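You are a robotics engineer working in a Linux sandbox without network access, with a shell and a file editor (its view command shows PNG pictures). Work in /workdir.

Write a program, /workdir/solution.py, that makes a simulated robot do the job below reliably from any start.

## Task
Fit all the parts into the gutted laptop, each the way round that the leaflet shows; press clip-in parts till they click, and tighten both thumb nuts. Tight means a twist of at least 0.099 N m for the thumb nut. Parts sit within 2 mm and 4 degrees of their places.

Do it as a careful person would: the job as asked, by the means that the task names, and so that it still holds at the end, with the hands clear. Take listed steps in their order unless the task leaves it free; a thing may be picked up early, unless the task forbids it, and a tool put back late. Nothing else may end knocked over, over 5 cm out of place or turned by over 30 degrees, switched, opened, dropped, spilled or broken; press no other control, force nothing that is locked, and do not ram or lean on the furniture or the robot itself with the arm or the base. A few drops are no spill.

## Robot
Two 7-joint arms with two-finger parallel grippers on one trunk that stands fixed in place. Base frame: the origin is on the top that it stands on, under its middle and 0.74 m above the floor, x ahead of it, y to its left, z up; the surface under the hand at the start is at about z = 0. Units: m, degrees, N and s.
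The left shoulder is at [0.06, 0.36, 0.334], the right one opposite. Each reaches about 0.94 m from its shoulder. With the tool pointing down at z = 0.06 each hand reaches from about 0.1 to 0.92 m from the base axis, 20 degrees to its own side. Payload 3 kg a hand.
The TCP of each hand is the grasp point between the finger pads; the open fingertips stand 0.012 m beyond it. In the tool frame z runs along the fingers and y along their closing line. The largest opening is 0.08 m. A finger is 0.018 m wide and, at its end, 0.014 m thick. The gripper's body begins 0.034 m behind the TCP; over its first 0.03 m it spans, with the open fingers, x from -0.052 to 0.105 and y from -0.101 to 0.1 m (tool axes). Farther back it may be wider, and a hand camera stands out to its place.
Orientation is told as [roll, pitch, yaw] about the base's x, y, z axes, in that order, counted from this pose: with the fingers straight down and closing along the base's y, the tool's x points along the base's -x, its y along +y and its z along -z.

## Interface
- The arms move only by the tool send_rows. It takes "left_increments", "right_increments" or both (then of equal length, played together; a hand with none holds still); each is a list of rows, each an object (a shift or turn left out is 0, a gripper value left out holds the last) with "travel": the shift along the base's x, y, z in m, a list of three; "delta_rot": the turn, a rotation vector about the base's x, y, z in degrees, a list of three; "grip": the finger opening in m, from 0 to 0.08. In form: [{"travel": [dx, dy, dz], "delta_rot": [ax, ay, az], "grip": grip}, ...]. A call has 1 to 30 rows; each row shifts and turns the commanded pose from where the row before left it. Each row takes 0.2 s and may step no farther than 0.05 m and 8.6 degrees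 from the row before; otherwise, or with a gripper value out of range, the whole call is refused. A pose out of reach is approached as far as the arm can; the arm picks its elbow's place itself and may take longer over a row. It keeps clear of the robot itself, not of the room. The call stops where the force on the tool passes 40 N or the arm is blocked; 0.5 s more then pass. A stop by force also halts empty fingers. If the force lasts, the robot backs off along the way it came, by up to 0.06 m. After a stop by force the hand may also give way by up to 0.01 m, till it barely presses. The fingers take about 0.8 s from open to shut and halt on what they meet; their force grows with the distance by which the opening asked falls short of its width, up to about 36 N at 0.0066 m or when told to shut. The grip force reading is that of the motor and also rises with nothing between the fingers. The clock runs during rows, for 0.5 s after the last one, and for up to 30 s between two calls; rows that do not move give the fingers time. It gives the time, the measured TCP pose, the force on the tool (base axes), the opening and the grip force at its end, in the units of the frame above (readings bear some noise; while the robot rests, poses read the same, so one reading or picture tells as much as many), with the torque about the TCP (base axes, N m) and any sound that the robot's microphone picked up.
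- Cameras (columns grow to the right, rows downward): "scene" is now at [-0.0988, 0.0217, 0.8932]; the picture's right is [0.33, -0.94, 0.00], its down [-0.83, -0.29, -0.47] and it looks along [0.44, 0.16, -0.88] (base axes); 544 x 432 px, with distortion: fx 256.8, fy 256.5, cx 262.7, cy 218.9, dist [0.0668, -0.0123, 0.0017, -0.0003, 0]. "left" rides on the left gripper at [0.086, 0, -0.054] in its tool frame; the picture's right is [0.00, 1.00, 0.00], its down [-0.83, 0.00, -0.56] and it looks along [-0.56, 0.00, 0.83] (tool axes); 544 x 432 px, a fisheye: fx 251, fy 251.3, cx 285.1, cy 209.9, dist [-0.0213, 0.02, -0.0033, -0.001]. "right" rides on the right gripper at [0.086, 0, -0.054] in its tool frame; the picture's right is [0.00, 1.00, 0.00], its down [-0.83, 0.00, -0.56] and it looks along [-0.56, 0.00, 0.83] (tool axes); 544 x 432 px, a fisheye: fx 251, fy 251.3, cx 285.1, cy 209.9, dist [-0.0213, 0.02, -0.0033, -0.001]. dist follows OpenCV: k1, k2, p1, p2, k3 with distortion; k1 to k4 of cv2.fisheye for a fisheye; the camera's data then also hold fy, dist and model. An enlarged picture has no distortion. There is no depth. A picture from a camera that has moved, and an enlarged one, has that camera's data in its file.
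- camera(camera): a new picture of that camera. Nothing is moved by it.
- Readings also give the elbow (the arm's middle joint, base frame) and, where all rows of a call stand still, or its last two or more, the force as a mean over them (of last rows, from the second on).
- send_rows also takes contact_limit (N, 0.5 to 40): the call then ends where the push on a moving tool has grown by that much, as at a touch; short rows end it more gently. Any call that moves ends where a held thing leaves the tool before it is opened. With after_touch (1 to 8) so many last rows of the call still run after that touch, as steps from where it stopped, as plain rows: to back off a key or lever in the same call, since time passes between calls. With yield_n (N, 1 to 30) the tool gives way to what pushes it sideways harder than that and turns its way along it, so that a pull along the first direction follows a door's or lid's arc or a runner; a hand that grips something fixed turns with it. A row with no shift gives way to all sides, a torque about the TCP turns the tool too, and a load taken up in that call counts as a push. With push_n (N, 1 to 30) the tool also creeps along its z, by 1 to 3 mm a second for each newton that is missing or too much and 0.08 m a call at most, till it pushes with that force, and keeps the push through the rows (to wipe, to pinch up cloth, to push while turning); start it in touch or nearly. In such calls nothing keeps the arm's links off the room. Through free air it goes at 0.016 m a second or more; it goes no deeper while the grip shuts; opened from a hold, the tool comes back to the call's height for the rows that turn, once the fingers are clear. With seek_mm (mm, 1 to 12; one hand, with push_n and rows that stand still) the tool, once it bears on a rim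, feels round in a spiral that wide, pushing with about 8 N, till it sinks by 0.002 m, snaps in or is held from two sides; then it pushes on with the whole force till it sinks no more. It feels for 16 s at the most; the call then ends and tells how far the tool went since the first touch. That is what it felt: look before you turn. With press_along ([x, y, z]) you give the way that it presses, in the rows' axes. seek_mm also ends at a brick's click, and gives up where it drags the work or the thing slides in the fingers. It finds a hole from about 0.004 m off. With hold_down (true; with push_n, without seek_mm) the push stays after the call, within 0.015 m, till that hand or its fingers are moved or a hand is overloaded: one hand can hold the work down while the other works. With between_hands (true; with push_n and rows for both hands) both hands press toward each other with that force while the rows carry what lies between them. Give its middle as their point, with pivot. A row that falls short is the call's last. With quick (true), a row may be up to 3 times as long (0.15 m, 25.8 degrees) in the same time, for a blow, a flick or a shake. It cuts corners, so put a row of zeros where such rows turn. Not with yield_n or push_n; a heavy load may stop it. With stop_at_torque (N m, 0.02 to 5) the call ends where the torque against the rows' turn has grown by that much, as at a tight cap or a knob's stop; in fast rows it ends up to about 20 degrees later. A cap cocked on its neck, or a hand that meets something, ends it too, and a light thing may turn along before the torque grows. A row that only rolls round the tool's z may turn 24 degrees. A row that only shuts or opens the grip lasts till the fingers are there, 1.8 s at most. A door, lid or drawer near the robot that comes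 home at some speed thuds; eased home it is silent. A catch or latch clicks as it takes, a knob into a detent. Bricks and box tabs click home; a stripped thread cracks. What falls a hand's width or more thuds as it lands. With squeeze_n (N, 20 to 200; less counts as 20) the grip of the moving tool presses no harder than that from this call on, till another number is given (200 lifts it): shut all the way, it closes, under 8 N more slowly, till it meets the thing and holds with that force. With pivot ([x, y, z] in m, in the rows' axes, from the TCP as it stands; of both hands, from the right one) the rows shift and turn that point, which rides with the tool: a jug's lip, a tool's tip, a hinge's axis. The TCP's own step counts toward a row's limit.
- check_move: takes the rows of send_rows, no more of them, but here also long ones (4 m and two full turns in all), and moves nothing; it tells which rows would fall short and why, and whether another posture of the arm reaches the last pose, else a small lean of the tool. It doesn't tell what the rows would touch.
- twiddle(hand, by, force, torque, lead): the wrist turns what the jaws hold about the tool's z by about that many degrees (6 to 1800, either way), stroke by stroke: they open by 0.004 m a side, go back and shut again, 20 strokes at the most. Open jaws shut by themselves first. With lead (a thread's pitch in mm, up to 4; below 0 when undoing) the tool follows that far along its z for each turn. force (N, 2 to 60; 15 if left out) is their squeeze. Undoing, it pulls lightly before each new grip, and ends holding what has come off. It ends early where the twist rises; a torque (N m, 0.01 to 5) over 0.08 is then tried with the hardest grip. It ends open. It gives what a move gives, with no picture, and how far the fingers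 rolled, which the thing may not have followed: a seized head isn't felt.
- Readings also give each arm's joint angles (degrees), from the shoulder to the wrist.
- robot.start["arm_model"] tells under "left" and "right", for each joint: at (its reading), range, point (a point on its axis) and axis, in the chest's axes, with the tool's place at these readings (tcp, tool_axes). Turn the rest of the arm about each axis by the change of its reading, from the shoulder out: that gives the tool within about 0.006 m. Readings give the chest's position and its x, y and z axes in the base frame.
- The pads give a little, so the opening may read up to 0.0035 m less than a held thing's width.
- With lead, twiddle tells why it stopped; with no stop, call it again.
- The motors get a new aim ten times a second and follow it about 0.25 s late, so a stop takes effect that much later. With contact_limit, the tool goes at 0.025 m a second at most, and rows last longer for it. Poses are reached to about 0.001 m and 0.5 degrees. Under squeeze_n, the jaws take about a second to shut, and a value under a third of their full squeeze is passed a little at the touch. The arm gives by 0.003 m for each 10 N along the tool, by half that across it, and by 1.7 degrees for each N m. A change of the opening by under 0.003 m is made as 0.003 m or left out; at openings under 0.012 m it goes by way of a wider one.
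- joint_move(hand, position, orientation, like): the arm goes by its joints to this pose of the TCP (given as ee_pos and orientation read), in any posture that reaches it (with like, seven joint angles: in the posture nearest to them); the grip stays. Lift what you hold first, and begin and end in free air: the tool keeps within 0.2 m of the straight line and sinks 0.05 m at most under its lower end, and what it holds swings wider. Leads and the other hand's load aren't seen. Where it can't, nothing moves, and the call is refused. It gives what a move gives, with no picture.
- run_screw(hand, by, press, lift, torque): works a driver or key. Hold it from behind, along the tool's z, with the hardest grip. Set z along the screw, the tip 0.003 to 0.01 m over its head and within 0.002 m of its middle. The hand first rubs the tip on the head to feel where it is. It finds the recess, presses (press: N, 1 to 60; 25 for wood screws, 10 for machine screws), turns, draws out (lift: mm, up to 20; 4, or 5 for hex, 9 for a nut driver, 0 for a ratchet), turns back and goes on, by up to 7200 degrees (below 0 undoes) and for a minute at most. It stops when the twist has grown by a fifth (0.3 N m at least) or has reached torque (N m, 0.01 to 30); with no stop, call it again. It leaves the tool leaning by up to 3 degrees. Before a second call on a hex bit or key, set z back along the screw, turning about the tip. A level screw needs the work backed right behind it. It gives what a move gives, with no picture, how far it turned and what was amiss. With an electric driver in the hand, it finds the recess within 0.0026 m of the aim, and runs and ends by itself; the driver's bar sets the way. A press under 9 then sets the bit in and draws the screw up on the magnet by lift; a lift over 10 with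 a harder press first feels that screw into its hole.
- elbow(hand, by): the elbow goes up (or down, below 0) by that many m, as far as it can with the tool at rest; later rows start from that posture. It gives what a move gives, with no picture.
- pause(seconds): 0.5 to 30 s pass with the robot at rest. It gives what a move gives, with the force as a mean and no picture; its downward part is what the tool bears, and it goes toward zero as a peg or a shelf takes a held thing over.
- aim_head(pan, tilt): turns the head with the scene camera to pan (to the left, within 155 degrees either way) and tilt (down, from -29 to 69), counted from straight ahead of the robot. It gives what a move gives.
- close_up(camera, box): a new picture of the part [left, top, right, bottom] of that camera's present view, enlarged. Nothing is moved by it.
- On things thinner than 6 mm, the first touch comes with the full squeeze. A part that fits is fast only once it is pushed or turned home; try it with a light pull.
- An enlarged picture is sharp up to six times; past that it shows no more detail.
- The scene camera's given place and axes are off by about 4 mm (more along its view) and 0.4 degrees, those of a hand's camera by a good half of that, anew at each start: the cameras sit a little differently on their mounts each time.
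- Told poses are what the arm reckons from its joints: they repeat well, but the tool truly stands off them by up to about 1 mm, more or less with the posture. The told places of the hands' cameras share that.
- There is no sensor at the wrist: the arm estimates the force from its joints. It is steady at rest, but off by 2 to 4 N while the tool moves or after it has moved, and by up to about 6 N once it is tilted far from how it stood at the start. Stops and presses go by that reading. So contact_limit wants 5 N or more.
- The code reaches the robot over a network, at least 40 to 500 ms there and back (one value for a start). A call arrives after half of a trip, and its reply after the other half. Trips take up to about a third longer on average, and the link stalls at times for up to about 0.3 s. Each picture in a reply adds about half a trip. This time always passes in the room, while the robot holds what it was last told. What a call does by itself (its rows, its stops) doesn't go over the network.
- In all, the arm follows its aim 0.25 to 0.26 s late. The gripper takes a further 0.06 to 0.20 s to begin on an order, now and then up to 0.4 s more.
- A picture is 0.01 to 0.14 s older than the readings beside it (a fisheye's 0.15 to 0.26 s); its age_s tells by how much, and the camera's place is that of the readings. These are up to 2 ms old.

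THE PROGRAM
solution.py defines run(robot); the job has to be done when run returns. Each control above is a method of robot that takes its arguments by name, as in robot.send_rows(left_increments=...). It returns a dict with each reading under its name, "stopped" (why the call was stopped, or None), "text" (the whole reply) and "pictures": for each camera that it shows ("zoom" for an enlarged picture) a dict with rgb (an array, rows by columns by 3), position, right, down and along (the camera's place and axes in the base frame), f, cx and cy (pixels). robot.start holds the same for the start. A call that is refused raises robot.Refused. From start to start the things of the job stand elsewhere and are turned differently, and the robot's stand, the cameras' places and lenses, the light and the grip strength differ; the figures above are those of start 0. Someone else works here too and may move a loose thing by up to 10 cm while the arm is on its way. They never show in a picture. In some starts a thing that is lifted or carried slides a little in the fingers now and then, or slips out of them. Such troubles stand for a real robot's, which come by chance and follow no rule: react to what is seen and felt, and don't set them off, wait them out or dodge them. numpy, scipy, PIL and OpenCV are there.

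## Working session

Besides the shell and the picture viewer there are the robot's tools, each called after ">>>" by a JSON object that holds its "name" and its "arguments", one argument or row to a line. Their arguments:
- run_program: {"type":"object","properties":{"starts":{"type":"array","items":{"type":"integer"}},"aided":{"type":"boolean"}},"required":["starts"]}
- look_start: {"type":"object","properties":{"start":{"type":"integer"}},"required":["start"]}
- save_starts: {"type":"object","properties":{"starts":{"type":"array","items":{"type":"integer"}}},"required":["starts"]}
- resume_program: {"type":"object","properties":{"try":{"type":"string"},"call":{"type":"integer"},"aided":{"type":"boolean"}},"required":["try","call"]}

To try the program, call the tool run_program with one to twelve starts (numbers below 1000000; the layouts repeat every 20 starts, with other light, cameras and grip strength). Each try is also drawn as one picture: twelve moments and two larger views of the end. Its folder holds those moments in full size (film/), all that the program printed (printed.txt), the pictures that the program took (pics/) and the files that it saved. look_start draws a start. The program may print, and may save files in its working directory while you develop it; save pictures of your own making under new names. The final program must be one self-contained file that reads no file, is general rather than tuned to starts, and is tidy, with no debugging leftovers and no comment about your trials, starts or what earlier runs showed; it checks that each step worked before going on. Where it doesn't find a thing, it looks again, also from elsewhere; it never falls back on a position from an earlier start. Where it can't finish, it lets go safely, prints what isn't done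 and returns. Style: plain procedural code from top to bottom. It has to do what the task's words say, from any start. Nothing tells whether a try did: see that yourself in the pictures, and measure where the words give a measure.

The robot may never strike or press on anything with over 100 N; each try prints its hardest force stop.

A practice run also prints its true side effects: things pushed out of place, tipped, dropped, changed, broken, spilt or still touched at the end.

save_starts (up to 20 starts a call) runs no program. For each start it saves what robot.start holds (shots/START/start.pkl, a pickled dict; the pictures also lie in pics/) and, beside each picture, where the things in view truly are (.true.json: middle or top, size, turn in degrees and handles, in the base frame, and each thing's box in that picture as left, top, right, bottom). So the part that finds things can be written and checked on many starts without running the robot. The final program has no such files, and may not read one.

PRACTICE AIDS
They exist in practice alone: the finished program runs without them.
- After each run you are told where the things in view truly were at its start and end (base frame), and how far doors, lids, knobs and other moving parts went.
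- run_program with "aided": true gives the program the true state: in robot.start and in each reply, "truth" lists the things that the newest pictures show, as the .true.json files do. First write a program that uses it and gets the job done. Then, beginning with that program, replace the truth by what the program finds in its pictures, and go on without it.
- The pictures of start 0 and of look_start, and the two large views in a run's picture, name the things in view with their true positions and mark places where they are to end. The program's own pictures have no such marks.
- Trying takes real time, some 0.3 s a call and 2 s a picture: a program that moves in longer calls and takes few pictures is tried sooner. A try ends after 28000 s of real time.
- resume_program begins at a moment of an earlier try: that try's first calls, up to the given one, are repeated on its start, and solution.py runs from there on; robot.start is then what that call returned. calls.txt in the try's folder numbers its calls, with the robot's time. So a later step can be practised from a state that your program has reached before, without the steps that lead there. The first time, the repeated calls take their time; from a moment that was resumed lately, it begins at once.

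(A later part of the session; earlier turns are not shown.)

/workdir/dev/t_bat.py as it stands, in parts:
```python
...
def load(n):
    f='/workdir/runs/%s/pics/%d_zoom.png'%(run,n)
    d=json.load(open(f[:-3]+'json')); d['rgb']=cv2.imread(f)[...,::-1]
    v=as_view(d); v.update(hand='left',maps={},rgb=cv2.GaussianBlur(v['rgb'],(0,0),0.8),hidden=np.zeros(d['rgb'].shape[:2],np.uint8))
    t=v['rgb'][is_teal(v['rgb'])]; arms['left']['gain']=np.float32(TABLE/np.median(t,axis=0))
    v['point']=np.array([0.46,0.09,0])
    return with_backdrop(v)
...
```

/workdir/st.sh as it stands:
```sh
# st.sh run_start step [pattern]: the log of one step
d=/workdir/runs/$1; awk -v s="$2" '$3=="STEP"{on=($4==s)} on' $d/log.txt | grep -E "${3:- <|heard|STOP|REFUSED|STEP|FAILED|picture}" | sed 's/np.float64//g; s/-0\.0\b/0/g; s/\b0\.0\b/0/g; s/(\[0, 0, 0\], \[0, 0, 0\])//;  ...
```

>>> {"name": "run_program", "arguments": {
  "starts": [10,30,50,70,110,130,150,170,190,210,230,250]
}}

```text
start 10: the program ran to its end; ended at 1067 s after 568 calls; force stops 0; side effects: none; picture: runs/092_start10/film.png
truly, at the start (base frame, m): gutted laptop middle [0.289, 0.047, 0.009], turned -90.0 degrees; main board middle [0.291, 0.545, 0.016], turned -40.0 degrees; heat sink middle [0.351, 0.315, 0.009], turned -81.0 degrees; cooling fan middle [0.345, 0.482, 0.005], turned -81.0 degrees; port board middle [0.453, -0.299, 0.005], turned 17.0 degrees; laptop speaker middle [0.353, -0.449, 0.005], turned -113.0 degrees; laptop speaker middle [0.45, -0.199, 0.005], turned 46.0 degrees; processor middle [0.204, -0.274, 0.015], turned -88.0 degrees; ram module middle [0.195, -0.2, 0.016], turned -88.0 degrees; ram module middle [0.257, -0.198, 0.016], turned -88.0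 degrees; solid state stick middle [0.263, -0.295, 0.016], turned -88.0 degrees; wifi card middle [0.207, -0.334, 0.016], turned -88.0 degrees; coin cell middle [0.262, -0.368, 0.016], turned -88.0 degrees; charging jack middle [0.134, -0.081, 0.006], turned -49.0 degrees; hinge cover middle [0.074, -0.219, 0.005], turned -47.0 degrees; hinge cover middle [0.015, -0.093, 0.005], turned -140.0 degrees
truly, at the end (base frame, m): gutted laptop middle [0.289, 0.047, 0.009], turned -90.0 degrees; main board middle [0.291, 0.545, 0.016], turned -40.0 degrees; heat sink middle [0.351, 0.315, 0.009], turned -81.0 degrees; cooling fan middle [0.345, 0.482, 0.005], turned -81.0 degrees; port board middle [0.144, 0.047, 0.004], turned 91.0 degrees; laptop speaker middle [0.353, -0.449, 0.005], turned -113.0 degrees; laptop speaker middle [0.45, -0.199, 0.005], turned 46.0 degrees; processor middle [0.204, -0.274, 0.015], turned -88.0 degrees; ram module middle [0.195, -0.2, 0.016], turned -88.0 degrees; ram module middle [0.257, -0.198, 0.016], turned -88.0 degrees; solid state stick middle [0.263, -0.295, 0.016], turned -88.0 degrees; wifi card middle [0.207, -0.334, 0.016], turned -88.0 degrees; coin cell middle [0.262, -0.368, 0.016], turned -88.0 degrees; charging jack middle [0.134, -0.081, 0.006], turned -49.0 degrees; hinge cover middle [0.074, -0.219, 0.005], turned -47.0 degrees; hinge cover middle [0.015, -0.093, 0.005], turned -140.0 degrees
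port board ['wall', 0.0, 0.003] False
0 Looking all over table for port board. x10; 0 port board is nowhere to be seen. x5

start 30: the program ran to its end; ended at 587 s after 349 calls; force stops 0; side effects: none; picture: runs/092_start30/film.png
truly, at the start (base frame, m): gutted laptop middle [0.289, 0.047, 0.009], turned -90.0 degrees; main board middle [0.291, 0.545, 0.016], turned -40.0 degrees; heat sink middle [0.351, 0.315, 0.009], turned -81.0 degrees; cooling fan middle [0.345, 0.482, 0.005], turned -81.0 degrees; port board middle [0.453, -0.299, 0.005], turned 17.0 degrees; laptop speaker middle [0.353, -0.449, 0.005], turned -113.0 degrees; laptop speaker middle [0.45, -0.199, 0.005], turned 46.0 degrees; processor middle [0.204, -0.274, 0.015], turned -88.0 degrees; ram module middle [0.195, -0.2, 0.016], turned -88.0 degrees; ram module middle [0.257, -0.198, 0.016], turned -88.0 degrees; solid state stick middle [0.263, -0.295, 0.016], turned -88.0 degrees; wifi card middle [0.207, -0.334, 0.016], turned -88.0 degrees; coin cell middle [0.262, -0.368, 0.016], turned -88.0 degrees; hinge cover middle [0.074, -0.219, 0.005], turned -47.0 degrees; hinge cover middle [0.015, -0.093, 0.005], turned -140.0 degrees; slim hard disk middle [0.355, -0.252, 0.004], turned -4.0 degrees
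truly, at the end (base frame, m): gutted laptop middle [0.289, 0.047, 0.009], turned -90.0 degrees; main board middle [0.323, 0.016, 0.022], turned -90.0 degrees; heat sink middle [0.345, 0.316, 0.009], turned -85.0 degrees; cooling fan middle [0.345, 0.482, 0.005], turned -81.0 degrees; port board middle [0.453, -0.299, 0.005], turned 17.0 degrees; laptop speaker middle [0.353, -0.449, 0.005], turned -113.0 degrees; laptop speaker middle [0.45, -0.199, 0.005], turned 46.0 degrees; processor middle [0.204, -0.274, 0.015], turned -88.0 degrees; ram module middle [0.195, -0.2, 0.016], turned -88.0 degrees; ram module middle [0.257, -0.198, 0.016], turned -88.0 degrees; solid state stick middle [0.263, -0.295, 0.016], turned -88.0 degrees; wifi card middle [0.207, -0.334, 0.016], turned -88.0 degrees; coin cell middle [0.262, -0.368, 0.016], turned -88.0 degrees; charging jack middle [0.134, -0.081, 0.006], turned -49.0 degrees; hinge cover middle [0.074, -0.219, 0.005], turned -47.0 degrees; hinge cover middle [0.015, -0.093, 0.005], turned -140.0 degrees
hard disk [0.279, 0.285] False
1 fingers met something on their way to hard disk. x3; 1 hard disk is not where it was. x2

start 50: the program ran to its end; ended at 622 s after 343 calls; force stops 0; side effects: none; picture: runs/092_start50/film.png
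truly, at the start (base frame, m): gutted laptop middle [0.289, 0.047, 0.009], turned -90.0 degrees; main board middle [0.291, 0.545, 0.016], turned -40.0 degrees; heat sink middle [0.351, 0.315, 0.009], turned -81.0 degrees; port board middle [0.453, -0.299, 0.005], turned 17.0 degrees; laptop speaker middle [0.353, -0.449, 0.005], turned -113.0 degrees; laptop speaker middle [0.45, -0.199, 0.005], turned 46.0 degrees; processor middle [0.204, -0.274, 0.015], turned -88.0 degrees; ram module middle [0.195, -0.2, 0.016], turned -88.0 degrees; ram module middle [0.257, -0.198, 0.016], turned -88.0 degrees; solid state stick middle [0.263, -0.295, 0.016], turned -88.0 degrees; wifi card middle [0.207, -0.334, 0.016], turned -88.0 degrees; coin cell middle [0.262, -0.368, 0.016], turned -88.0 degrees; hinge cover middle [0.074, -0.219, 0.005], turned -47.0 degrees; hinge cover middle [0.015, -0.093, 0.005], turned -140.0 degrees; slim hard disk middle [0.355, -0.252, 0.004], turned -4.0 degrees; flat battery pack middle [0.524, -0.045, 0.005], turned -146.0 degrees
truly, at the end (base frame, m): gutted laptop middle [0.289, 0.047, 0.009], turned -90.0 degrees; main board middle [0.291, 0.545, 0.016], turned -40.0 degrees; heat sink middle [0.351, 0.315, 0.009], turned -81.0 degrees; port board middle [0.453, -0.299, 0.005], turned 17.0 degrees; laptop speaker middle [0.219, 0.195, 0.015], turned -90.0 degrees; laptop speaker middle [0.45, -0.199, 0.005], turned 46.0 degrees; processor middle [0.204, -0.274, 0.015], turned -88.0 degrees; ram module middle [0.195, -0.2, 0.016], turned -88.0 degrees; ram module middle [0.257, -0.198, 0.016], turned -88.0 degrees; solid state stick middle [0.263, -0.295, 0.016], turned -88.0 degrees; wifi card middle [0.207, -0.334, 0.016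], turned -88.0 degrees; coin cell middle [0.262, -0.368, 0.016], turned -88.0 degrees; charging jack middle [0.134, -0.081, 0.006], turned -49.0 degrees; hinge cover middle [0.074, -0.219, 0.005], turned -47.0 degrees; hinge cover middle [0.015, -0.093, 0.005], turned -140.0 degrees; slim hard disk middle [0.355, -0.252, 0.004], turned -4.0 degrees
speaker ['wall', 0.0, 0.003] True
0 speaker is not where it was.

start 70: the program ran to its end; ended at 580 s after 337 calls; force stops 2, the hardest at 40 N; side effects: none; picture: runs/092_start70/film.png
truly, at the start (base frame, m): gutted laptop middle [0.289, 0.047, 0.009], turned -90.0 degrees; main board middle [0.291, 0.545, 0.016], turned -40.0 degrees; heat sink middle [0.351, 0.315, 0.009], turned -81.0 degrees; cooling fan middle [0.345, 0.482, 0.005], turned -81.0 degrees; port board middle [0.453, -0.299, 0.005], turned 17.0 degrees; laptop speaker middle [0.353, -0.449, 0.005], turned -113.0 degrees; laptop speaker middle [0.45, -0.199, 0.005], turned 46.0 degrees; processor middle [0.204, -0.274, 0.015], turned -88.0 degrees; ram module middle [0.195, -0.2, 0.016], turned -88.0 degrees; ram module middle [0.257, -0.198, 0.016], turned -88.0 degrees; solid state stick middle [0.263, -0.295, 0.016], turned -88.0 degrees; wifi card middle [0.207, -0.334, 0.016], turned -88.0 degrees; coin cell middle [0.262, -0.368, 0.016], turned -88.0 degrees; hinge cover middle [0.074, -0.219, 0.005], turned -47.0 degrees; hinge cover middle [0.015, -0.093, 0.005], turned -140.0 degrees; slim hard disk middle [0.355, -0.252, 0.004], turned -4.0 degrees
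truly, at the end (base frame, m): gutted laptop middle [0.288, 0.047, 0.009], turned -90.0 degrees; main board middle [0.291, 0.545, 0.016], turned -40.0 degrees; heat sink middle [0.351, 0.315, 0.009], turned -81.0 degrees; cooling fan middle [0.345, 0.482, 0.005], turned -81.0 degrees; port board middle [0.453, -0.299, 0.005], turned 17.0 degrees; laptop speaker middle [0.353, -0.449, 0.005], turned -113.0 degrees; laptop speaker middle [0.45, -0.199, 0.005], turned 46.0 degrees; processor middle [0.204, -0.274, 0.015], turned -88.0 degrees; ram module middle [0.195, -0.2, 0.016], turned -88.0 degrees; ram module middle [0.257, -0.198, 0.016], turned -88.0 degrees; solid state stick middle [0.263, -0.295, 0.016], turned -88.0 degrees; wifi card middle [0.207, -0.334, 0.016], turned -88.0 degrees; coin cell middle [0.262, -0.368, 0.016], turned -88.0 degrees; thumb nut middle [0.132, -0.016, 0.005], turned 44.0 degrees; thumb nut middle [0.101, 0.027, 0.005], turned 97.0 degrees; charging jack middle [0.134, -0.081, 0.006], turned -49.0 degrees
hard disk ['wall', 0.03, 0.008] True
0 right hand has no clear way to its aim.; 0 hard disk is not where it was.; 0 Looking all over table for hard disk.

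start 110: the program ran to its end; ended at 773 s after 418 calls; force stops 0; side effects: none; picture: runs/092_start110/film.png
truly, at the start (base frame, m): gutted laptop middle [0.289, 0.047, 0.009], turned -90.0 degrees; main board middle [0.291, 0.545, 0.016], turned -40.0 degrees; heat sink middle [0.351, 0.315, 0.009], turned -81.0 degrees; port board middle [0.453, -0.299, 0.005], turned 17.0 degrees; laptop speaker middle [0.353, -0.449, 0.005], turned -113.0 degrees; laptop speaker middle [0.45, -0.199, 0.005], turned 46.0 degrees; processor middle [0.204, -0.274, 0.015], turned -88.0 degrees; ram module middle [0.195, -0.2, 0.016], turned -88.0 degrees; ram module middle [0.257, -0.198, 0.016], turned -88.0 degrees; solid state stick middle [0.263, -0.295, 0.016], turned -88.0 degrees; wifi card middle [0.207, -0.334, 0.016], turned -88.0 degrees; coin cell middle [0.262, -0.368, 0.016], turned -88.0 degrees; thumb nut middle [0.133, -0.016, 0.005], turned 42.0 degrees; thumb nut middle [0.101, 0.027, 0.005], turned 97.0 degrees; charging jack middle [0.134, -0.081, 0.006], turned -49.0 degrees; hinge cover middle [0.074, -0.219, 0.005], turned -47.0 degrees
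truly, at the end (base frame, m): gutted laptop middle [0.289, 0.047, 0.009], turned -90.0 degrees; main board middle [0.323, 0.015, 0.022], turned -90.0 degrees; heat sink middle [0.347, 0.317, 0.009], turned -82.0 degrees; cooling fan middle [0.345, 0.482, 0.005], turned -81.0 degrees; port board middle [0.283, 0.185, 0.017], turned -90.0 degrees; laptop speaker middle [0.353, -0.449, 0.005], turned -113.0 degrees; laptop speaker middle [0.45, -0.199, 0.005], turned 46.0 degrees; processor middle [0.204, -0.274, 0.015], turned -88.0 degrees; ram module middle [0.195, -0.2, 0.016], turned -88.0 degrees; ram module middle [0.257, -0.198, 0.016], turned -88.0 degrees; solid state stick middle [0.263, -0.295, 0.016], turned -88.0 degrees; wifi card middle [0.207, -0.334, 0.016], turned -88.0 degrees; coin cell middle [0.262, -0.368, 0.016], turned -88.0 degrees; charging jack middle [0.134, -0.081, 0.006], turned -49.0 degrees; hinge cover middle [0.074, -0.219, 0.005], turned -47.0 degrees; hinge cover middle [0.015, -0.093, 0.005], turned -140.0 degrees
port board [0.275, 0.27] True
1 fingers met something on their way to port board.

start 130: the program ran to its end; ended at 1139 s after 699 calls; force stops 1, the hardest at 40 N; side effects: none; picture: runs/092_start130/film.png
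truly, at the start (base frame, m): gutted laptop middle [0.289, 0.047, 0.009], turned -90.0 degrees; main board middle [0.291, 0.545, 0.016], turned -40.0 degrees; heat sink middle [0.351, 0.315, 0.009], turned -81.0 degrees; cooling fan middle [0.345, 0.482, 0.005], turned -81.0 degrees; port board middle [0.453, -0.299, 0.005], turned 17.0 degrees; laptop speaker middle [0.353, -0.449, 0.005], turned -113.0 degrees; laptop speaker middle [0.45, -0.199, 0.005], turned 46.0 degrees; processor middle [0.204, -0.274, 0.015], turned -88.0 degrees; ram module middle [0.195, -0.2, 0.016], turned -88.0 degrees; ram module middle [0.257, -0.198, 0.016], turned -88.0 degrees; solid state stick middle [0.263, -0.295, 0.016], turned -88.0 degrees; wifi card middle [0.207, -0.334, 0.016], turned -88.0 degrees; coin cell middle [0.262, -0.368, 0.016], turned -88.0 degrees; hinge cover middle [0.074, -0.219, 0.005], turned -47.0 degrees; hinge cover middle [0.015, -0.093, 0.005], turned -140.0 degrees; slim hard disk middle [0.355, -0.252, 0.004], turned -4.0 degrees
truly, at the end (base frame, m): gutted laptop middle [0.289, 0.047, 0.009], turned -90.0 degrees; main board middle [0.291, 0.545, 0.016], turned -40.0 degrees; heat sink middle [0.351, 0.315, 0.009], turned -81.0 degrees; cooling fan middle [0.345, 0.482, 0.005], turned -81.0 degrees; port board middle [0.453, -0.299, 0.005], turned 17.0 degrees; laptop speaker middle [0.353, -0.449, 0.005], turned -113.0 degrees; laptop speaker middle [0.45, -0.199, 0.005], turned 46.0 degrees; processor middle [0.204, -0.274, 0.015], turned -88.0 degrees; ram module middle [0.195, -0.2, 0.016], turned -88.0 degrees; ram module middle [0.257, -0.198, 0.016], turned -88.0 degrees; solid state stick middle [0.263, -0.295, 0.016], turned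 -88.0 degrees; wifi card middle [0.207, -0.334, 0.016], turned -88.0 degrees; coin cell middle [0.262, -0.368, 0.016], turned -88.0 degrees; charging jack middle [0.134, -0.081, 0.006], turned -49.0 degrees; hinge cover middle [0.074, -0.219, 0.005], turned -47.0 degrees; hinge cover middle [0.015, -0.093, 0.005], turned -140.0 degrees
battery ['wall', -0.0, 0.008] False
0 Looking all over table for battery. x9; 0 battery is not where it was.; 0 battery is nowhere to be seen. x4

start 150: the program ran to its end; ended at 496 s after 315 calls; force stops 0; side effects: none; picture: runs/092_start150/film.png
truly, at the start (base frame, m): gutted laptop middle [0.289, 0.047, 0.009], turned -90.0 degrees; main board middle [0.291, 0.545, 0.016], turned -40.0 degrees; heat sink middle [0.351, 0.315, 0.009], turned -81.0 degrees; port board middle [0.453, -0.299, 0.005], turned 17.0 degrees; laptop speaker middle [0.353, -0.449, 0.005], turned -113.0 degrees; laptop speaker middle [0.45, -0.199, 0.005], turned 46.0 degrees; processor middle [0.204, -0.274, 0.015], turned -88.0 degrees; ram module middle [0.195, -0.2, 0.016], turned -88.0 degrees; ram module middle [0.257, -0.198, 0.016], turned -88.0 degrees; solid state stick middle [0.263, -0.295, 0.016], turned -88.0 degrees; wifi card middle [0.207, -0.334, 0.016], turned -88.0 degrees; coin cell middle [0.262, -0.368, 0.016], turned -88.0 degrees; thumb nut middle [0.133, -0.016, 0.005], turned 42.0 degrees; charging jack middle [0.134, -0.081, 0.006], turned -49.0 degrees; hinge cover middle [0.074, -0.219, 0.005], turned -47.0 degrees; hinge cover middle [0.015, -0.093, 0.005], turned -140.0 degrees
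truly, at the end (base frame, m): gutted laptop middle [0.289, 0.047, 0.009], turned -90.0 degrees; main board middle [0.323, 0.016, 0.022], turned -90.0 degrees; heat sink middle [0.351, 0.315, 0.009], turned -81.0 degrees; cooling fan middle [0.345, 0.482, 0.005], turned -81.0 degrees; port board middle [0.453, -0.299, 0.005], turned 17.0 degrees; laptop speaker middle [0.353, -0.449, 0.005], turned -113.0 degrees; laptop speaker middle [0.45, -0.199, 0.005], turned 46.0 degrees; processor middle [0.204, -0.274, 0.015], turned -88.0 degrees; ram module middle [0.349, -0.022, 0.02], turned -90.0 degrees; ram module middle [0.168, 0.015, 0.013], turned 90.0 degrees; solid state stick middle [0.263, -0.295, 0.016], turned -88.0 degrees; wifi card middle [0.207, -0.334, 0.016], turned -88.0 degrees; coin cell middle [0.262, -0.368, 0.016], turned -88.0 degrees; charging jack middle [0.134, -0.081, 0.006], turned -49.0 degrees; hinge cover middle [0.074, -0.219, 0.005], turned -47.0 degrees; hinge cover middle [0.015, -0.093, 0.005], turned -140.0 degrees
ram module ['wall', 0.03, 0.003] True

start 170: the program ran to its end; ended at 1502 s after 841 calls; force stops 0; side effects: none; picture: runs/092_start170/film.png
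truly, at the start (base frame, m): gutted laptop middle [0.289, 0.047, 0.009], turned -90.0 degrees; main board middle [0.291, 0.545, 0.016], turned -40.0 degrees; heat sink middle [0.351, 0.315, 0.009], turned -81.0 degrees; port board middle [0.453, -0.299, 0.005], turned 17.0 degrees; laptop speaker middle [0.353, -0.449, 0.005], turned -113.0 degrees; laptop speaker middle [0.45, -0.199, 0.005], turned 46.0 degrees; processor middle [0.204, -0.274, 0.015], turned -88.0 degrees; ram module middle [0.195, -0.2, 0.016], turned -88.0 degrees; ram module middle [0.257, -0.198, 0.016], turned -88.0 degrees; solid state stick middle [0.263, -0.295, 0.016], turned -88.0 degrees; wifi card middle [0.207, -0.334, 0.016], turned -88.0 degrees; coin cell middle [0.262, -0.368, 0.016], turned -88.0 degrees; charging jack middle [0.134, -0.081, 0.006], turned -49.0 degrees; hinge cover middle [0.074, -0.219, 0.005], turned -47.0 degrees; hinge cover middle [0.015, -0.093, 0.005], turned -140.0 degrees; slim hard disk middle [0.355, -0.252, 0.004], turned -4.0 degrees
truly, at the end (base frame, m): gutted laptop middle [0.289, 0.047, 0.009], turned -90.0 degrees; main board middle [0.291, 0.545, 0.016], turned -40.0 degrees; heat sink middle [0.351, 0.315, 0.009], turned -81.0 degrees; cooling fan middle [0.345, 0.482, 0.005], turned -81.0 degrees; port board middle [0.453, -0.299, 0.005], turned 17.0 degrees; laptop speaker middle [0.353, -0.449, 0.005], turned -113.0 degrees; laptop speaker middle [0.45, -0.199, 0.005], turned 46.0 degrees; processor middle [0.204, -0.274, 0.015], turned -88.0 degrees; ram module middle [0.195, -0.2, 0.016], turned -88.0 degrees; ram module middle [0.257, -0.198, 0.016], turned -88.0 degrees; solid state stick middle [0.263, -0.295, 0.016],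 turned -88.0 degrees; wifi card middle [0.207, -0.334, 0.016], turned -88.0 degrees; coin cell middle [0.262, -0.368, 0.016], turned -88.0 degrees; charging jack middle [0.134, -0.081, 0.006], turned -49.0 degrees; hinge cover middle [0.074, -0.219, 0.005], turned -47.0 degrees; hinge cover middle [0.015, -0.093, 0.005], turned -140.0 degrees
cooling fan ['wall', 0.03, 0.008] False
0 Looking all over table for cooling fan. x10; 0 cooling fan is nowhere to be seen. x5

start 190: the program ran to its end; ended at 750 s after 377 calls; force stops 0; side effects: none; picture: runs/092_start190/film.png
truly, at the start (base frame, m): gutted laptop middle [0.289, 0.047, 0.009], turned -90.0 degrees; main board middle [0.291, 0.545, 0.016], turned -40.0 degrees; heat sink middle [0.351, 0.315, 0.009], turned -81.0 degrees; cooling fan middle [0.345, 0.482, 0.005], turned -81.0 degrees; port board middle [0.453, -0.299, 0.005], turned 17.0 degrees; laptop speaker middle [0.353, -0.449, 0.005], turned -113.0 degrees; laptop speaker middle [0.45, -0.199, 0.005], turned 46.0 degrees; processor middle [0.204, -0.274, 0.015], turned -88.0 degrees; ram module middle [0.195, -0.2, 0.016], turned -88.0 degrees; ram module middle [0.257, -0.198, 0.016], turned -88.0 degrees; solid state stick middle [0.263, -0.295, 0.016], turned -88.0 degrees; wifi card middle [0.207, -0.334, 0.016], turned -88.0 degrees; coin cell middle [0.262, -0.368, 0.016], turned -88.0 degrees; thumb nut middle [0.101, 0.027, 0.005], turned 97.0 degrees; charging jack middle [0.134, -0.081, 0.006], turned -49.0 degrees; hinge cover middle [0.074, -0.219, 0.005], turned -47.0 degrees
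truly, at the end (base frame, m): gutted laptop middle [0.289, 0.047, 0.009], turned -90.0 degrees; main board middle [0.324, 0.015, 0.022], turned -90.0 degrees; heat sink middle [0.351, 0.31, 0.009], turned -80.0 degrees; cooling fan middle [0.345, 0.482, 0.005], turned -81.0 degrees; port board middle [0.453, -0.299, 0.005], turned 17.0 degrees; laptop speaker middle [0.353, -0.449, 0.005], turned -113.0 degrees; laptop speaker middle [0.45, -0.199, 0.005], turned 46.0 degrees; processor middle [0.204, -0.274, 0.015], turned -88.0 degrees; ram module middle [0.195, -0.2, 0.016], turned -88.0 degrees; ram module middle [0.257, -0.198, 0.016], turned -88.0 degrees; solid state stick middle [0.286, 0.29, 0.002], turned -90.0 degrees; wifi card middle [0.207, -0.334, 0.016], turned -88.0 degrees; coin cell middle [0.262, -0.368, 0.016], turned -88.0 degrees; thumb nut middle [0.133, -0.016, 0.005], turned 42.0 degrees; thumb nut middle [0.101, 0.027, 0.005], turned 97.0 degrees; charging jack middle [0.134, -0.081, 0.006], turned -49.0 degrees
solid state stick [0.273, 0.29] False
1 left hand fell short of its aim.; 1 fingers met something on their way to solid state stick. x4

start 210: the program ran to its end; ended at 658 s after 424 calls; force stops 0; side effects: none; picture: runs/092_start210/film.png
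truly, at the start (base frame, m): gutted laptop middle [0.289, 0.047, 0.009], turned -90.0 degrees; main board middle [0.291, 0.545, 0.016], turned -40.0 degrees; heat sink middle [0.351, 0.315, 0.009], turned -81.0 degrees; cooling fan middle [0.345, 0.482, 0.005], turned -81.0 degrees; port board middle [0.453, -0.299, 0.005], turned 17.0 degrees; laptop speaker middle [0.353, -0.449, 0.005], turned -113.0 degrees; laptop speaker middle [0.45, -0.199, 0.005], turned 46.0 degrees; processor middle [0.204, -0.274, 0.015], turned -88.0 degrees; ram module middle [0.195, -0.2, 0.016], turned -88.0 degrees; ram module middle [0.257, -0.198, 0.016], turned -88.0 degrees; solid state stick middle [0.263, -0.295, 0.016], turned -88.0 degrees; wifi card middle [0.207, -0.334, 0.016], turned -88.0 degrees; coin cell middle [0.262, -0.368, 0.016], turned -88.0 degrees; charging jack middle [0.134, -0.081, 0.006], turned -49.0 degrees; hinge cover middle [0.074, -0.219, 0.005], turned -47.0 degrees; hinge cover middle [0.015, -0.093, 0.005], turned -140.0 degrees
truly, at the end (base frame, m): gutted laptop middle [0.289, 0.047, 0.009], turned -90.0 degrees; main board middle [0.323, 0.015, 0.022], turned -90.0 degrees; heat sink middle [0.351, 0.315, 0.009], turned -81.0 degrees; cooling fan middle [0.345, 0.482, 0.005], turned -81.0 degrees; port board middle [0.282, 0.184, 0.017], turned -90.0 degrees; laptop speaker middle [0.353, -0.449, 0.005], turned -113.0 degrees; laptop speaker middle [0.45, -0.199, 0.005], turned 46.0 degrees; processor middle [0.204, -0.274, 0.015], turned -88.0 degrees; ram module middle [0.195, -0.2, 0.016], turned -88.0 degrees; ram module middle [0.257, -0.198, 0.016], turned -88.0 degrees; solid state stick middle [0.263, -0.295, 0.016], turned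 -88.0 degrees; wifi card middle [0.207, -0.334, 0.016], turned -88.0 degrees; coin cell middle [0.262, -0.368, 0.016], turned -88.0 degrees; charging jack middle [0.134, -0.081, 0.006], turned -49.0 degrees; hinge cover middle [0.074, -0.219, 0.005], turned -47.0 degrees; hinge cover middle [0.015, -0.093, 0.005], turned -140.0 degrees
port board [0.272, 0.29] True
1 fingers met something on their way to port board.; 1 port board is not where it was.

start 230: the program ran to its end; ended at 725 s after 409 calls; force stops 1, the hardest at 40 N; side effects: none; picture: runs/092_start230/film.png
truly, at the start (base frame, m): gutted laptop middle [0.289, 0.047, 0.009], turned -90.0 degrees; main board middle [0.291, 0.545, 0.016], turned -40.0 degrees; heat sink middle [0.351, 0.315, 0.009], turned -81.0 degrees; port board middle [0.453, -0.299, 0.005], turned 17.0 degrees; laptop speaker middle [0.353, -0.449, 0.005], turned -113.0 degrees; laptop speaker middle [0.45, -0.199, 0.005], turned 46.0 degrees; processor middle [0.204, -0.274, 0.015], turned -88.0 degrees; ram module middle [0.195, -0.2, 0.016], turned -88.0 degrees; ram module middle [0.257, -0.198, 0.016], turned -88.0 degrees; solid state stick middle [0.263, -0.295, 0.016], turned -88.0 degrees; wifi card middle [0.207, -0.334, 0.016], turned -88.0 degrees; coin cell middle [0.262, -0.368, 0.016], turned -88.0 degrees; thumb nut middle [0.133, -0.016, 0.005], turned 42.0 degrees; thumb nut middle [0.101, 0.027, 0.005], turned 97.0 degrees; charging jack middle [0.134, -0.081, 0.006], turned -49.0 degrees; hinge cover middle [0.074, -0.219, 0.005], turned -47.0 degrees
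truly, at the end (base frame, m): gutted laptop middle [0.289, 0.047, 0.009], turned -90.0 degrees; main board middle [0.323, 0.015, 0.022], turned -90.0 degrees; heat sink middle [0.343, 0.316, 0.009], turned -85.0 degrees; cooling fan middle [0.345, 0.482, 0.005], turned -81.0 degrees; port board middle [0.453, -0.299, 0.005], turned 17.0 degrees; laptop speaker middle [0.353, -0.449, 0.005], turned -113.0 degrees; laptop speaker middle [0.45, -0.199, 0.005], turned 46.0 degrees; processor middle [0.204, -0.274, 0.015], turned -88.0 degrees; ram module middle [0.195, -0.2, 0.016], turned -88.0 degrees; ram module middle [0.349, -0.023, 0.02], turned -90.0 degrees; solid state stick middle [0.263, -0.295, 0.016], turned -88.0 degrees; wifi card middle [0.207, -0.334, 0.016], turned -88.0 degrees; coin cell middle [0.262, -0.368, 0.016], turned -88.0 degrees; charging jack middle [0.134, -0.081, 0.006], turned -49.0 degrees; hinge cover middle [0.074, -0.219, 0.005], turned -47.0 degrees; hinge cover middle [0.015, -0.093, 0.005], turned -140.0 degrees
ram module [0.272, 0.29] True
1 fingers met something on their way to ram module.

start 250: the program ran to its end; ended at 398 s after 249 calls; force stops 0; side effects: none; picture: runs/092_start250/film.png
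truly, at the start (base frame, m): gutted laptop middle [0.289, 0.047, 0.009], turned -90.0 degrees; main board middle [0.291, 0.545, 0.016], turned -40.0 degrees; heat sink middle [0.351, 0.315, 0.009], turned -81.0 degrees; cooling fan middle [0.345, 0.482, 0.005], turned -81.0 degrees; port board middle [0.453, -0.299, 0.005], turned 17.0 degrees; laptop speaker middle [0.353, -0.449, 0.005], turned -113.0 degrees; laptop speaker middle [0.45, -0.199, 0.005], turned 46.0 degrees; processor middle [0.204, -0.274, 0.015], turned -88.0 degrees; ram module middle [0.195, -0.2, 0.016], turned -88.0 degrees; ram module middle [0.257, -0.198, 0.016], turned -88.0 degrees; solid state stick middle [0.263, -0.295, 0.016], turned -88.0 degrees; wifi card middle [0.207, -0.334, 0.016], turned -88.0 degrees; coin cell middle [0.262, -0.368, 0.016], turned -88.0 degrees; charging jack middle [0.134, -0.081, 0.006], turned -49.0 degrees; hinge cover middle [0.074, -0.219, 0.005], turned -47.0 degrees; hinge cover middle [0.015, -0.093, 0.005], turned -140.0 degrees
truly, at the end (base frame, m): gutted laptop middle [0.287, 0.047, 0.009], turned -89.0 degrees; main board middle [0.291, 0.545, 0.016], turned -40.0 degrees; heat sink middle [0.351, 0.315, 0.009], turned -81.0 degrees; cooling fan middle [0.345, 0.482, 0.005], turned -81.0 degrees; port board middle [0.453, -0.299, 0.005], turned 17.0 degrees; laptop speaker middle [0.353, -0.449, 0.005], turned -113.0 degrees; laptop speaker middle [0.45, -0.199, 0.005], turned 46.0 degrees; processor middle [0.204, -0.274, 0.015], turned -88.0 degrees; ram module middle [0.186, -0.202, 0.015], turned -88.0 degrees; ram module middle [0.257, -0.198, 0.016], turned -88.0 degrees; solid state stick middle [0.263, -0.295, 0.016],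 turned -88.0 degrees; wifi card middle [0.207, -0.334, 0.016], turned -88.0 degrees; coin cell middle [0.262, -0.368, 0.016], turned -88.0 degrees; thumb nut middle [0.133, -0.016, 0.005], turned 42.0 degrees; thumb nut middle [0.101, 0.027, 0.005], turned 97.0 degrees; charging jack middle [0.134, -0.081, 0.006], turned -49.0 degrees
battery ['wall', 0.17, 0.012] True
```

```bash
cd /workdir; for r in 30 190 130 110 210 230 70 250; do echo == $r; W=170 sh st.sh 092_start$r 50 'locate|<pick|Trouble|shove|come_down' | grep -v SAY | head -14; done
python - <<'EOF'
import glob,os,cv2,numpy as np,re
ims=[]
for r in (10,130,170,190,30,150):
    L=open('/workdir/runs/092_start%d/log.txt'%r).read().split('STEP 50')[1]
    n=re.findall(r'picture (\d+)',L)
    import pickle
    for k in (n[0],n[1]) if r not in (190,30) else (n[0],n[-1]):
        d=pickle.load(open('/workdir/runs/092_start%d/v_%03d.pkl'%(r,int(k)),'rb'))
        im=cv2.resize(cv2.imdecode(d['jpg'],1),(400,400)); cv2.putText(im,'%d v%s'%(r,k),(4,16),0,.6,(0,255,255),2); ims.append(im)
cv2.imwrite('/workdir/o.png',np.vstack([np.hstack(ims[i:i+4]) for i in range(0,12,4)]))
EOF
```

```text
== 30
244 <locate ('hard disk', '(279.34 286.14 7.15 | -15.35 -0.22 -87.62)')
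261 <pick TROUBLE the fingers met something on their way to the hard disk
265 <locate ('hard disk', '(280.38 292.62 -7.92 | -3.55 -1.21 -88.62)')
277 <pick TROUBLE the hard disk is not where it was
280 <locate ('hard disk', '(280.44 289.27 -0.87 | -0.01 0.00 -88.59)')
283 <pick TROUBLE the hard disk is not where it was
288 <locate ('hard disk', '(277.96 286.72 6.93 | -18.16 0.67 -88.76)')
293 <come_down ('right', '(238.13 287.28 23.44 | 180.00 0.00 -0.79)')
299 <shove_off True
302 <locate ('hard disk', '(298.89 285.80 -0.85 | -0.02 -0.00 -90.81)')
320 <pick TROUBLE the fingers met something on their way to the hard disk
323 <locate ('hard disk', '(298.23 286.04 -0.86 | -0.01 -0.01 -90.84)')
342 <pick TROUBLE the fingers met something on their way to the hard disk
== 190
245 <locate ('solid state stick', '(274.01 290.30 6.01 | -36.68 -0.76 -89.49)')
256 <pick TROUBLE the left hand fell short of its aim
261 <locate ('solid state stick', '(274.04 290.25 6.08 | -34.30 -0.77 -89.42)')
272 <come_down ('right', '(251.13 289.56 20.55 | 180.00 0.00 1.71)')
279 <shove_off True
283 <locate ('solid state stick', '(286.52 289.69 -0.53 | -0.00 -0.00 -89.09)')
300 <pick TROUBLE the fingers met something on their way to the solid state stick
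303 <locate ('solid state stick', '(286.46 289.43 -0.61 | 0.00 -0.01 -89.80)')
320 <pick TROUBLE the fingers met something on their way to the solid state stick
323 <locate ('solid state stick', '(286.49 290.03 -0.60 | 0.00 -0.01 -89.91)')
342 <pick TROUBLE the fingers met something on their way to the solid state stick
347 <locate ('solid state stick', '(286.54 289.80 -0.60 | -0.00 -0.00 -89.90)')
367 <pick TROUBLE the fingers met something on their way to the solid state stick
== 130
382 <locate ('battery', '(255.62 -300.19 -0.21 | 0.01 -0.01 92.59)')
385 <pick TROUBLE the battery is not where it was
473 <locate TROUBLE the battery is nowhere to be seen
550 <locate TROUBLE the battery is nowhere to be seen
628 <locate TROUBLE the battery is nowhere to be seen
697 <locate TROUBLE the battery is nowhere to be seen
== 110
263 <locate ('port board', '(275.54 270.72 5.59 | -31.56 1.54 -92.48)')
279 <pick TROUBLE the fingers met something on their way to the port board
284 <locate ('port board', '(275.49 270.79 6.00 | -31.12 1.12 -92.68)')
292 <come_down ('right', '(249.59 272.84 21.54 | 180.00 0.00 -4.54)')
298 <shove_off True
302 <locate ('port board', '(291.07 269.55 -0.52 | 0.00 0.00 -93.10)')
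323 <pick (-0.19 0.27 -0.32 | -0.03 -0.02 -0.05)
339 <locate ('port board', '(556.66 -116.04 -0.47 | -0.00 -0.00 44.79)')
359 <pick (0.15 -0.15 0.30 | -0.12 -0.22 -0.07)
402 <come_down ('right', '(284.17 174.17 31.91 | -179.99 -0.12 -29.81)')
== 210
250 <locate ('port board', '(276.48 289.92 -0.86 | 0.00 0.00 -90.48)')
265 <pick TROUBLE the fingers met something on their way to the port board
269 <locate ('port board', '(274.87 289.41 6.23 | -31.16 1.18 -90.27)')
276 <come_down ('right', '(248.87 290.42 21.81 | 180.00 0.00 -2.22)')
281 <shove_off True
284 <locate ('port board', '(284.92 289.03 -0.83 | -0.00 0.01 -89.66)')
290 <pick TROUBLE the port board is not where it was
293 <locate ('port board', '(283.65 288.57 3.40 | -18.98 1.78 -90.07)')
300 <come_down ('right', '(254.91 291.21 16.58 | 180.00 0.00 -5.25)')
306 <shove_off True
309 <locate ('port board', '(291.19 288.43 -0.99 | 0.00 0.00 -90.13)')
331 <pick (0.50 -0.54 0.18 | 0.28 -0.11 -0.17)
349 <locate ('port board', '(471.88 8.86 -0.94 | -0.00 0.00 45.06)')
368 <pick (0.12 -0.15 0.12 | 0.17 -0.01 -0.38)
== 230
240 <locate ('ram module', '(273.27 290.68 7.24 | -31.21 -1.08 -89.42)')
257 <pick TROUBLE the fingers met something on their way to the ram module
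263 <locate ('ram module', '(273.13 290.30 6.77 | -30.31 -1.01 -89.50)')
274 <come_down ('right', '(246.13 289.25 22.67 | 180.00 0.00 2.23)')
279 <shove_off True
282 <locate ('ram module', '(286.96 289.94 -0.74 | 0.00 -0.00 -90.09)')
309 <pick (-0.02 0.23 1.09 | -0.09 0.09 -0.04)
325 <locate ('ram module', '(360.30 -170.00 -0.69 | -0.00 0.00 0.24)')
348 <pick (0.00 -0.00 1.42 | -0.04 0.15 0.16)
389 <come_down ('right', '(349.42 -24.09 33.90 | 179.90 -0.24 -29.90)')
== 70
161 <locate ('hard disk', '(169.71 12.78 2.62 | -20.57 3.22 89.87)')
172 <pick TROUBLE the right hand has no clear way to its aim
174 <locate ('hard disk', '(163.14 15.91 -0.21 | -0.00 -0.01 91.24)')
184 <pick TROUBLE the hard disk is not where it was
231 <locate ('hard disk', '(163.57 15.26 13.18 | -12.25 0.99 90.47)')
239 <come_down ('right', '(153.99 18.26 35.10 | -174.76 3.84 -28.56)')
252 <locate ('hard disk', '(179.13 18.29 15.63 | 7.60 -1.57 91.33)')
274 <pick (0.38 -0.01 0.01 | 0.18 -0.05 0.01)
322 <come_down ('right', '(218.19 -37.64 31.35 | -179.95 -0.04 -29.56)')
== 250
171 <locate ('battery', '(159.89 -127.63 16.06 | 11.95 6.28 -98.19)')
191 <pick (-0.12 -0.54 0.14 | 0.42 0.16 -0.28)
234 <come_down ('right', '(215.57 91.13 30.76 | -179.99 0.09 -119.06)')
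```

View /workdir/o.png

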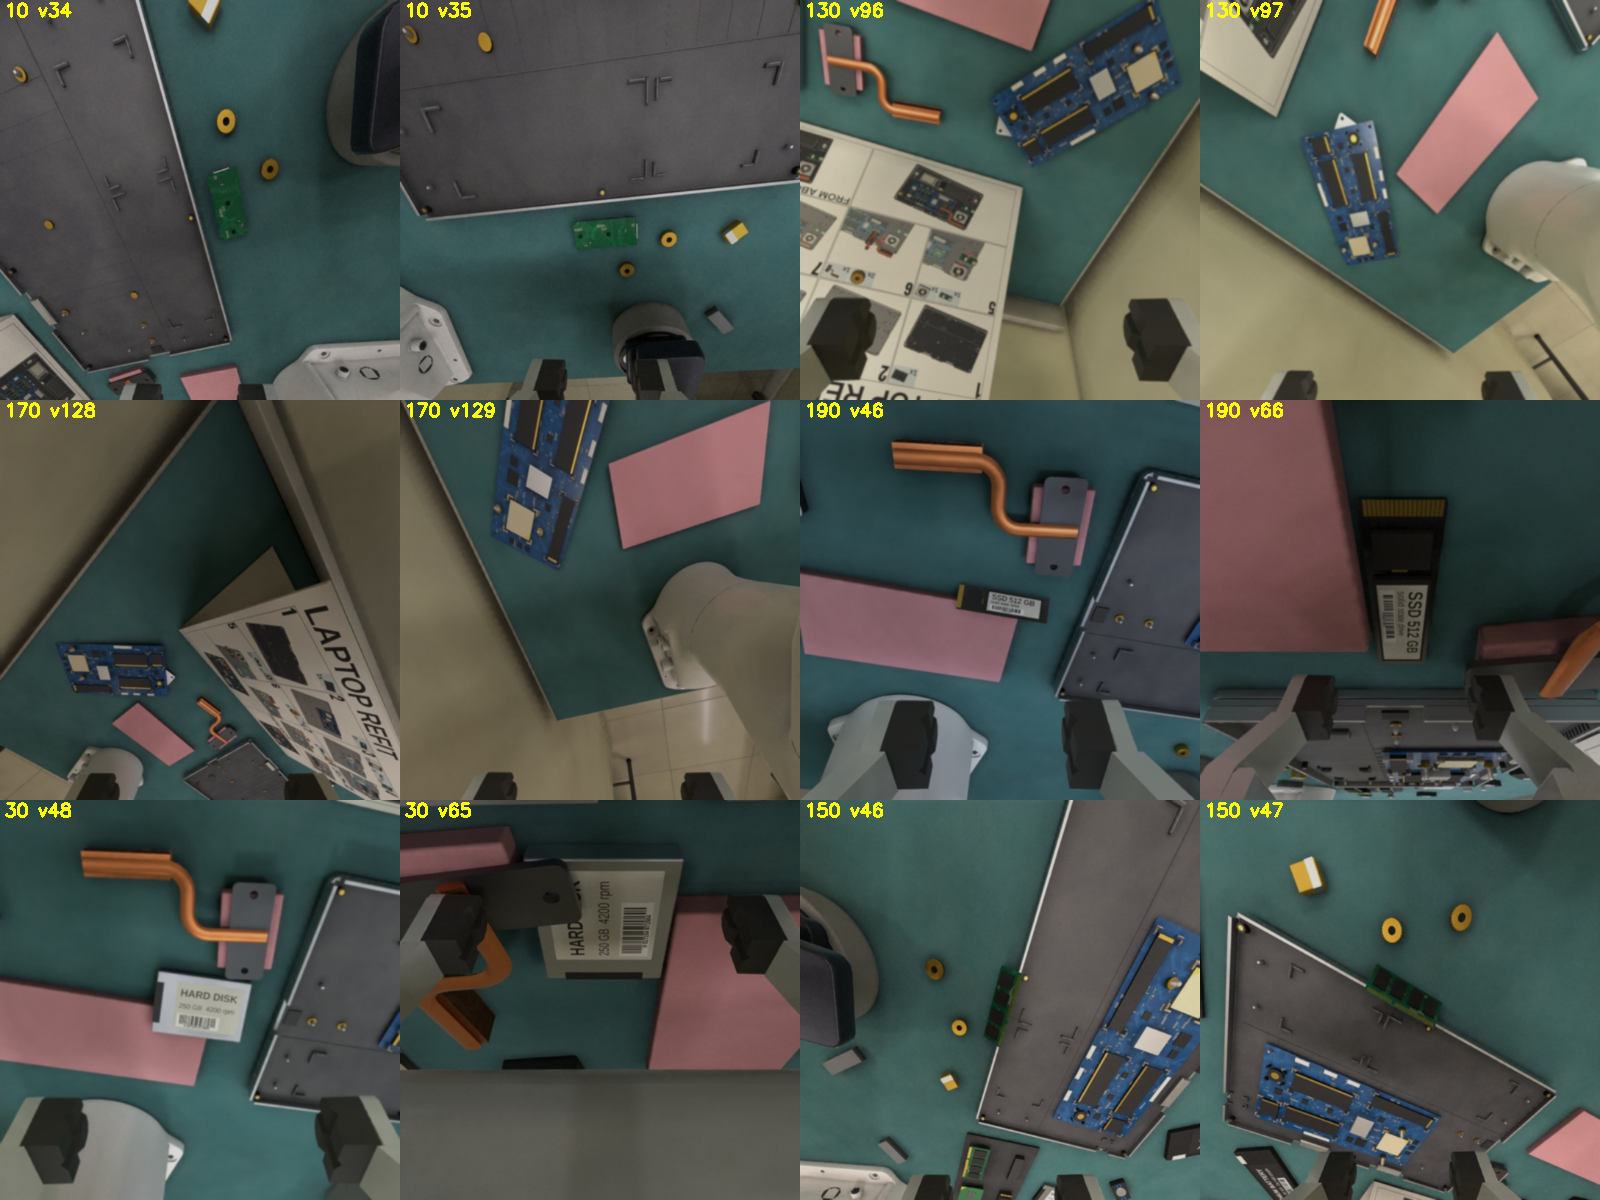

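```bash
cd /workdir; grep -n "<locate\|<pick\|SAY\|STEP\|<lay\|<draw\|<shove" runs/092_start130/log.txt | cut -c1-170 | head -20; sed -n 188,215p src/20_models.py
python - <<'EOF'
import glob,os,cv2,numpy as np,re,pickle
ims=[]
for k in range(32,44):
        d=pickle.load(open('/workdir/runs/092_start130/v_%03d.pkl'%(int(k)),'rb'))
        im=cv2.resize(cv2.imdecode(d['jpg'],1),(330,330)); cv2.putText(im,'v%s'%(k),(4,16),0,.6,(0,255,255),2); ims.append(im)
cv2.imwrite('/workdir/o.png',np.vstack([np.hstack(ims[i:i+4]) for i in range(0,12,4)]))
EOF
```

```text
124: 130   314 <locate 4.2s ('battery', '(523.56 -44.96 0.14 | -0.00 -0.01 -146.05)')
158: 155   327 <pick 12.6s (0.23 -0.13 -0.04 | -0.04 -0.09 -0.30)
165: 160   331 SAY Trouble: the right hand fell short of its aim.
170: 164   332 SAY Trouble: the right arm was stopped: stopped (right hand): the force on the tool passed its limit at 40 N (the readings are from after the stop); the co
190: 183   357 SAY Looking all over the table for the battery.
228: 220   388 SAY Looking all over the table for the battery.
268: 259   422 <locate TROUBLE the battery is nowhere to be seen
269: 259   422 SAY Trouble: the battery is nowhere to be seen.
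270: 259   422 SAY Looking all over the table for the battery.
309: 297   457 SAY Looking all over the table for the battery.
350: 337   491 <locate TROUBLE the battery is nowhere to be seen
351: 337   491 SAY Trouble: the battery is nowhere to be seen.
352: 337   491 STEP 50 battery
353: 337   492 SAY Looking all over the table for the battery.
401: 382   529 <locate 37.6s ('battery', '(255.62 -300.19 -0.21 | 0.01 -0.01 92.59)')
411: 385   533 <pick TROUBLE the battery is not where it was
413: 385   533 SAY Trouble: the battery is not where it was.
423: 394   541 SAY Looking all over the table for the battery.
464: 434   568 SAY Looking all over the table for the battery.
504: 473   595 <locate TROUBLE the battery is nowhere to be seen
# How a part may lie after a fall. It is set right by rolling it about the x axis.
UPSET = {"processor on its back": [block(0, 0, 37.7, 37.7, 0.9, 2.5, GREEN)],
         "solid state stick on its back": [block(0, 0, 22.1, 80.3, 1.8, 3.45, DARK)],
         "wifi card on its back": [block(0, 0, 22.15, 30.2, 1.8, 3.5, RED, 1)],
         "ram module on its back": [block(0, 0, 30.2, 67.9, 1.6, 3.27, GREEN, 1)],
         "thumb nut on its side": [smooth(block(0, 0, 15, 9, 5, 12, GOLD))],
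         "hinge cover on its side": [smooth(block(0, 0, 43.8, 10.2, 0, 15.65, GREY, 0.6))],
         "charging jack on its back": [smooth(block(0, 0, 17.9, 13.8, 0.3, 10.5, YELLOW, 1))],
         "charging jack on its side": [smooth(block(0, 0, 17.9, 10, 0, 14, YELLOW, 1))],
         "charging jack on its end": [smooth(block(0, 0, 13.8, 10, 0, 17.9, YELLOW, 1))],
         "speaker on its back": [block(0, 0, 24.1, 50.2, 0.5, 9.5, DARK, 3.5)]}
HOLLOW = [block(0, 0, 40.2, 12.2, 10.2, 10.2, DARK)]    # what shows of a hinge cover only when it is on its back
MODELS.update(UPSET)
HANDLES.update({kind: [(0, 0, *2 * shape["rim"].max(0) / MM, 1.5 if shape["high"] > 5 * MM else -1.2)]
                for kind, (shape,) in UPSET.items()})
TOPS.update({kind: (0, 0, shape["high"] / MM, 3, 3) for kind, (shape,) in UPSET.items()})
```

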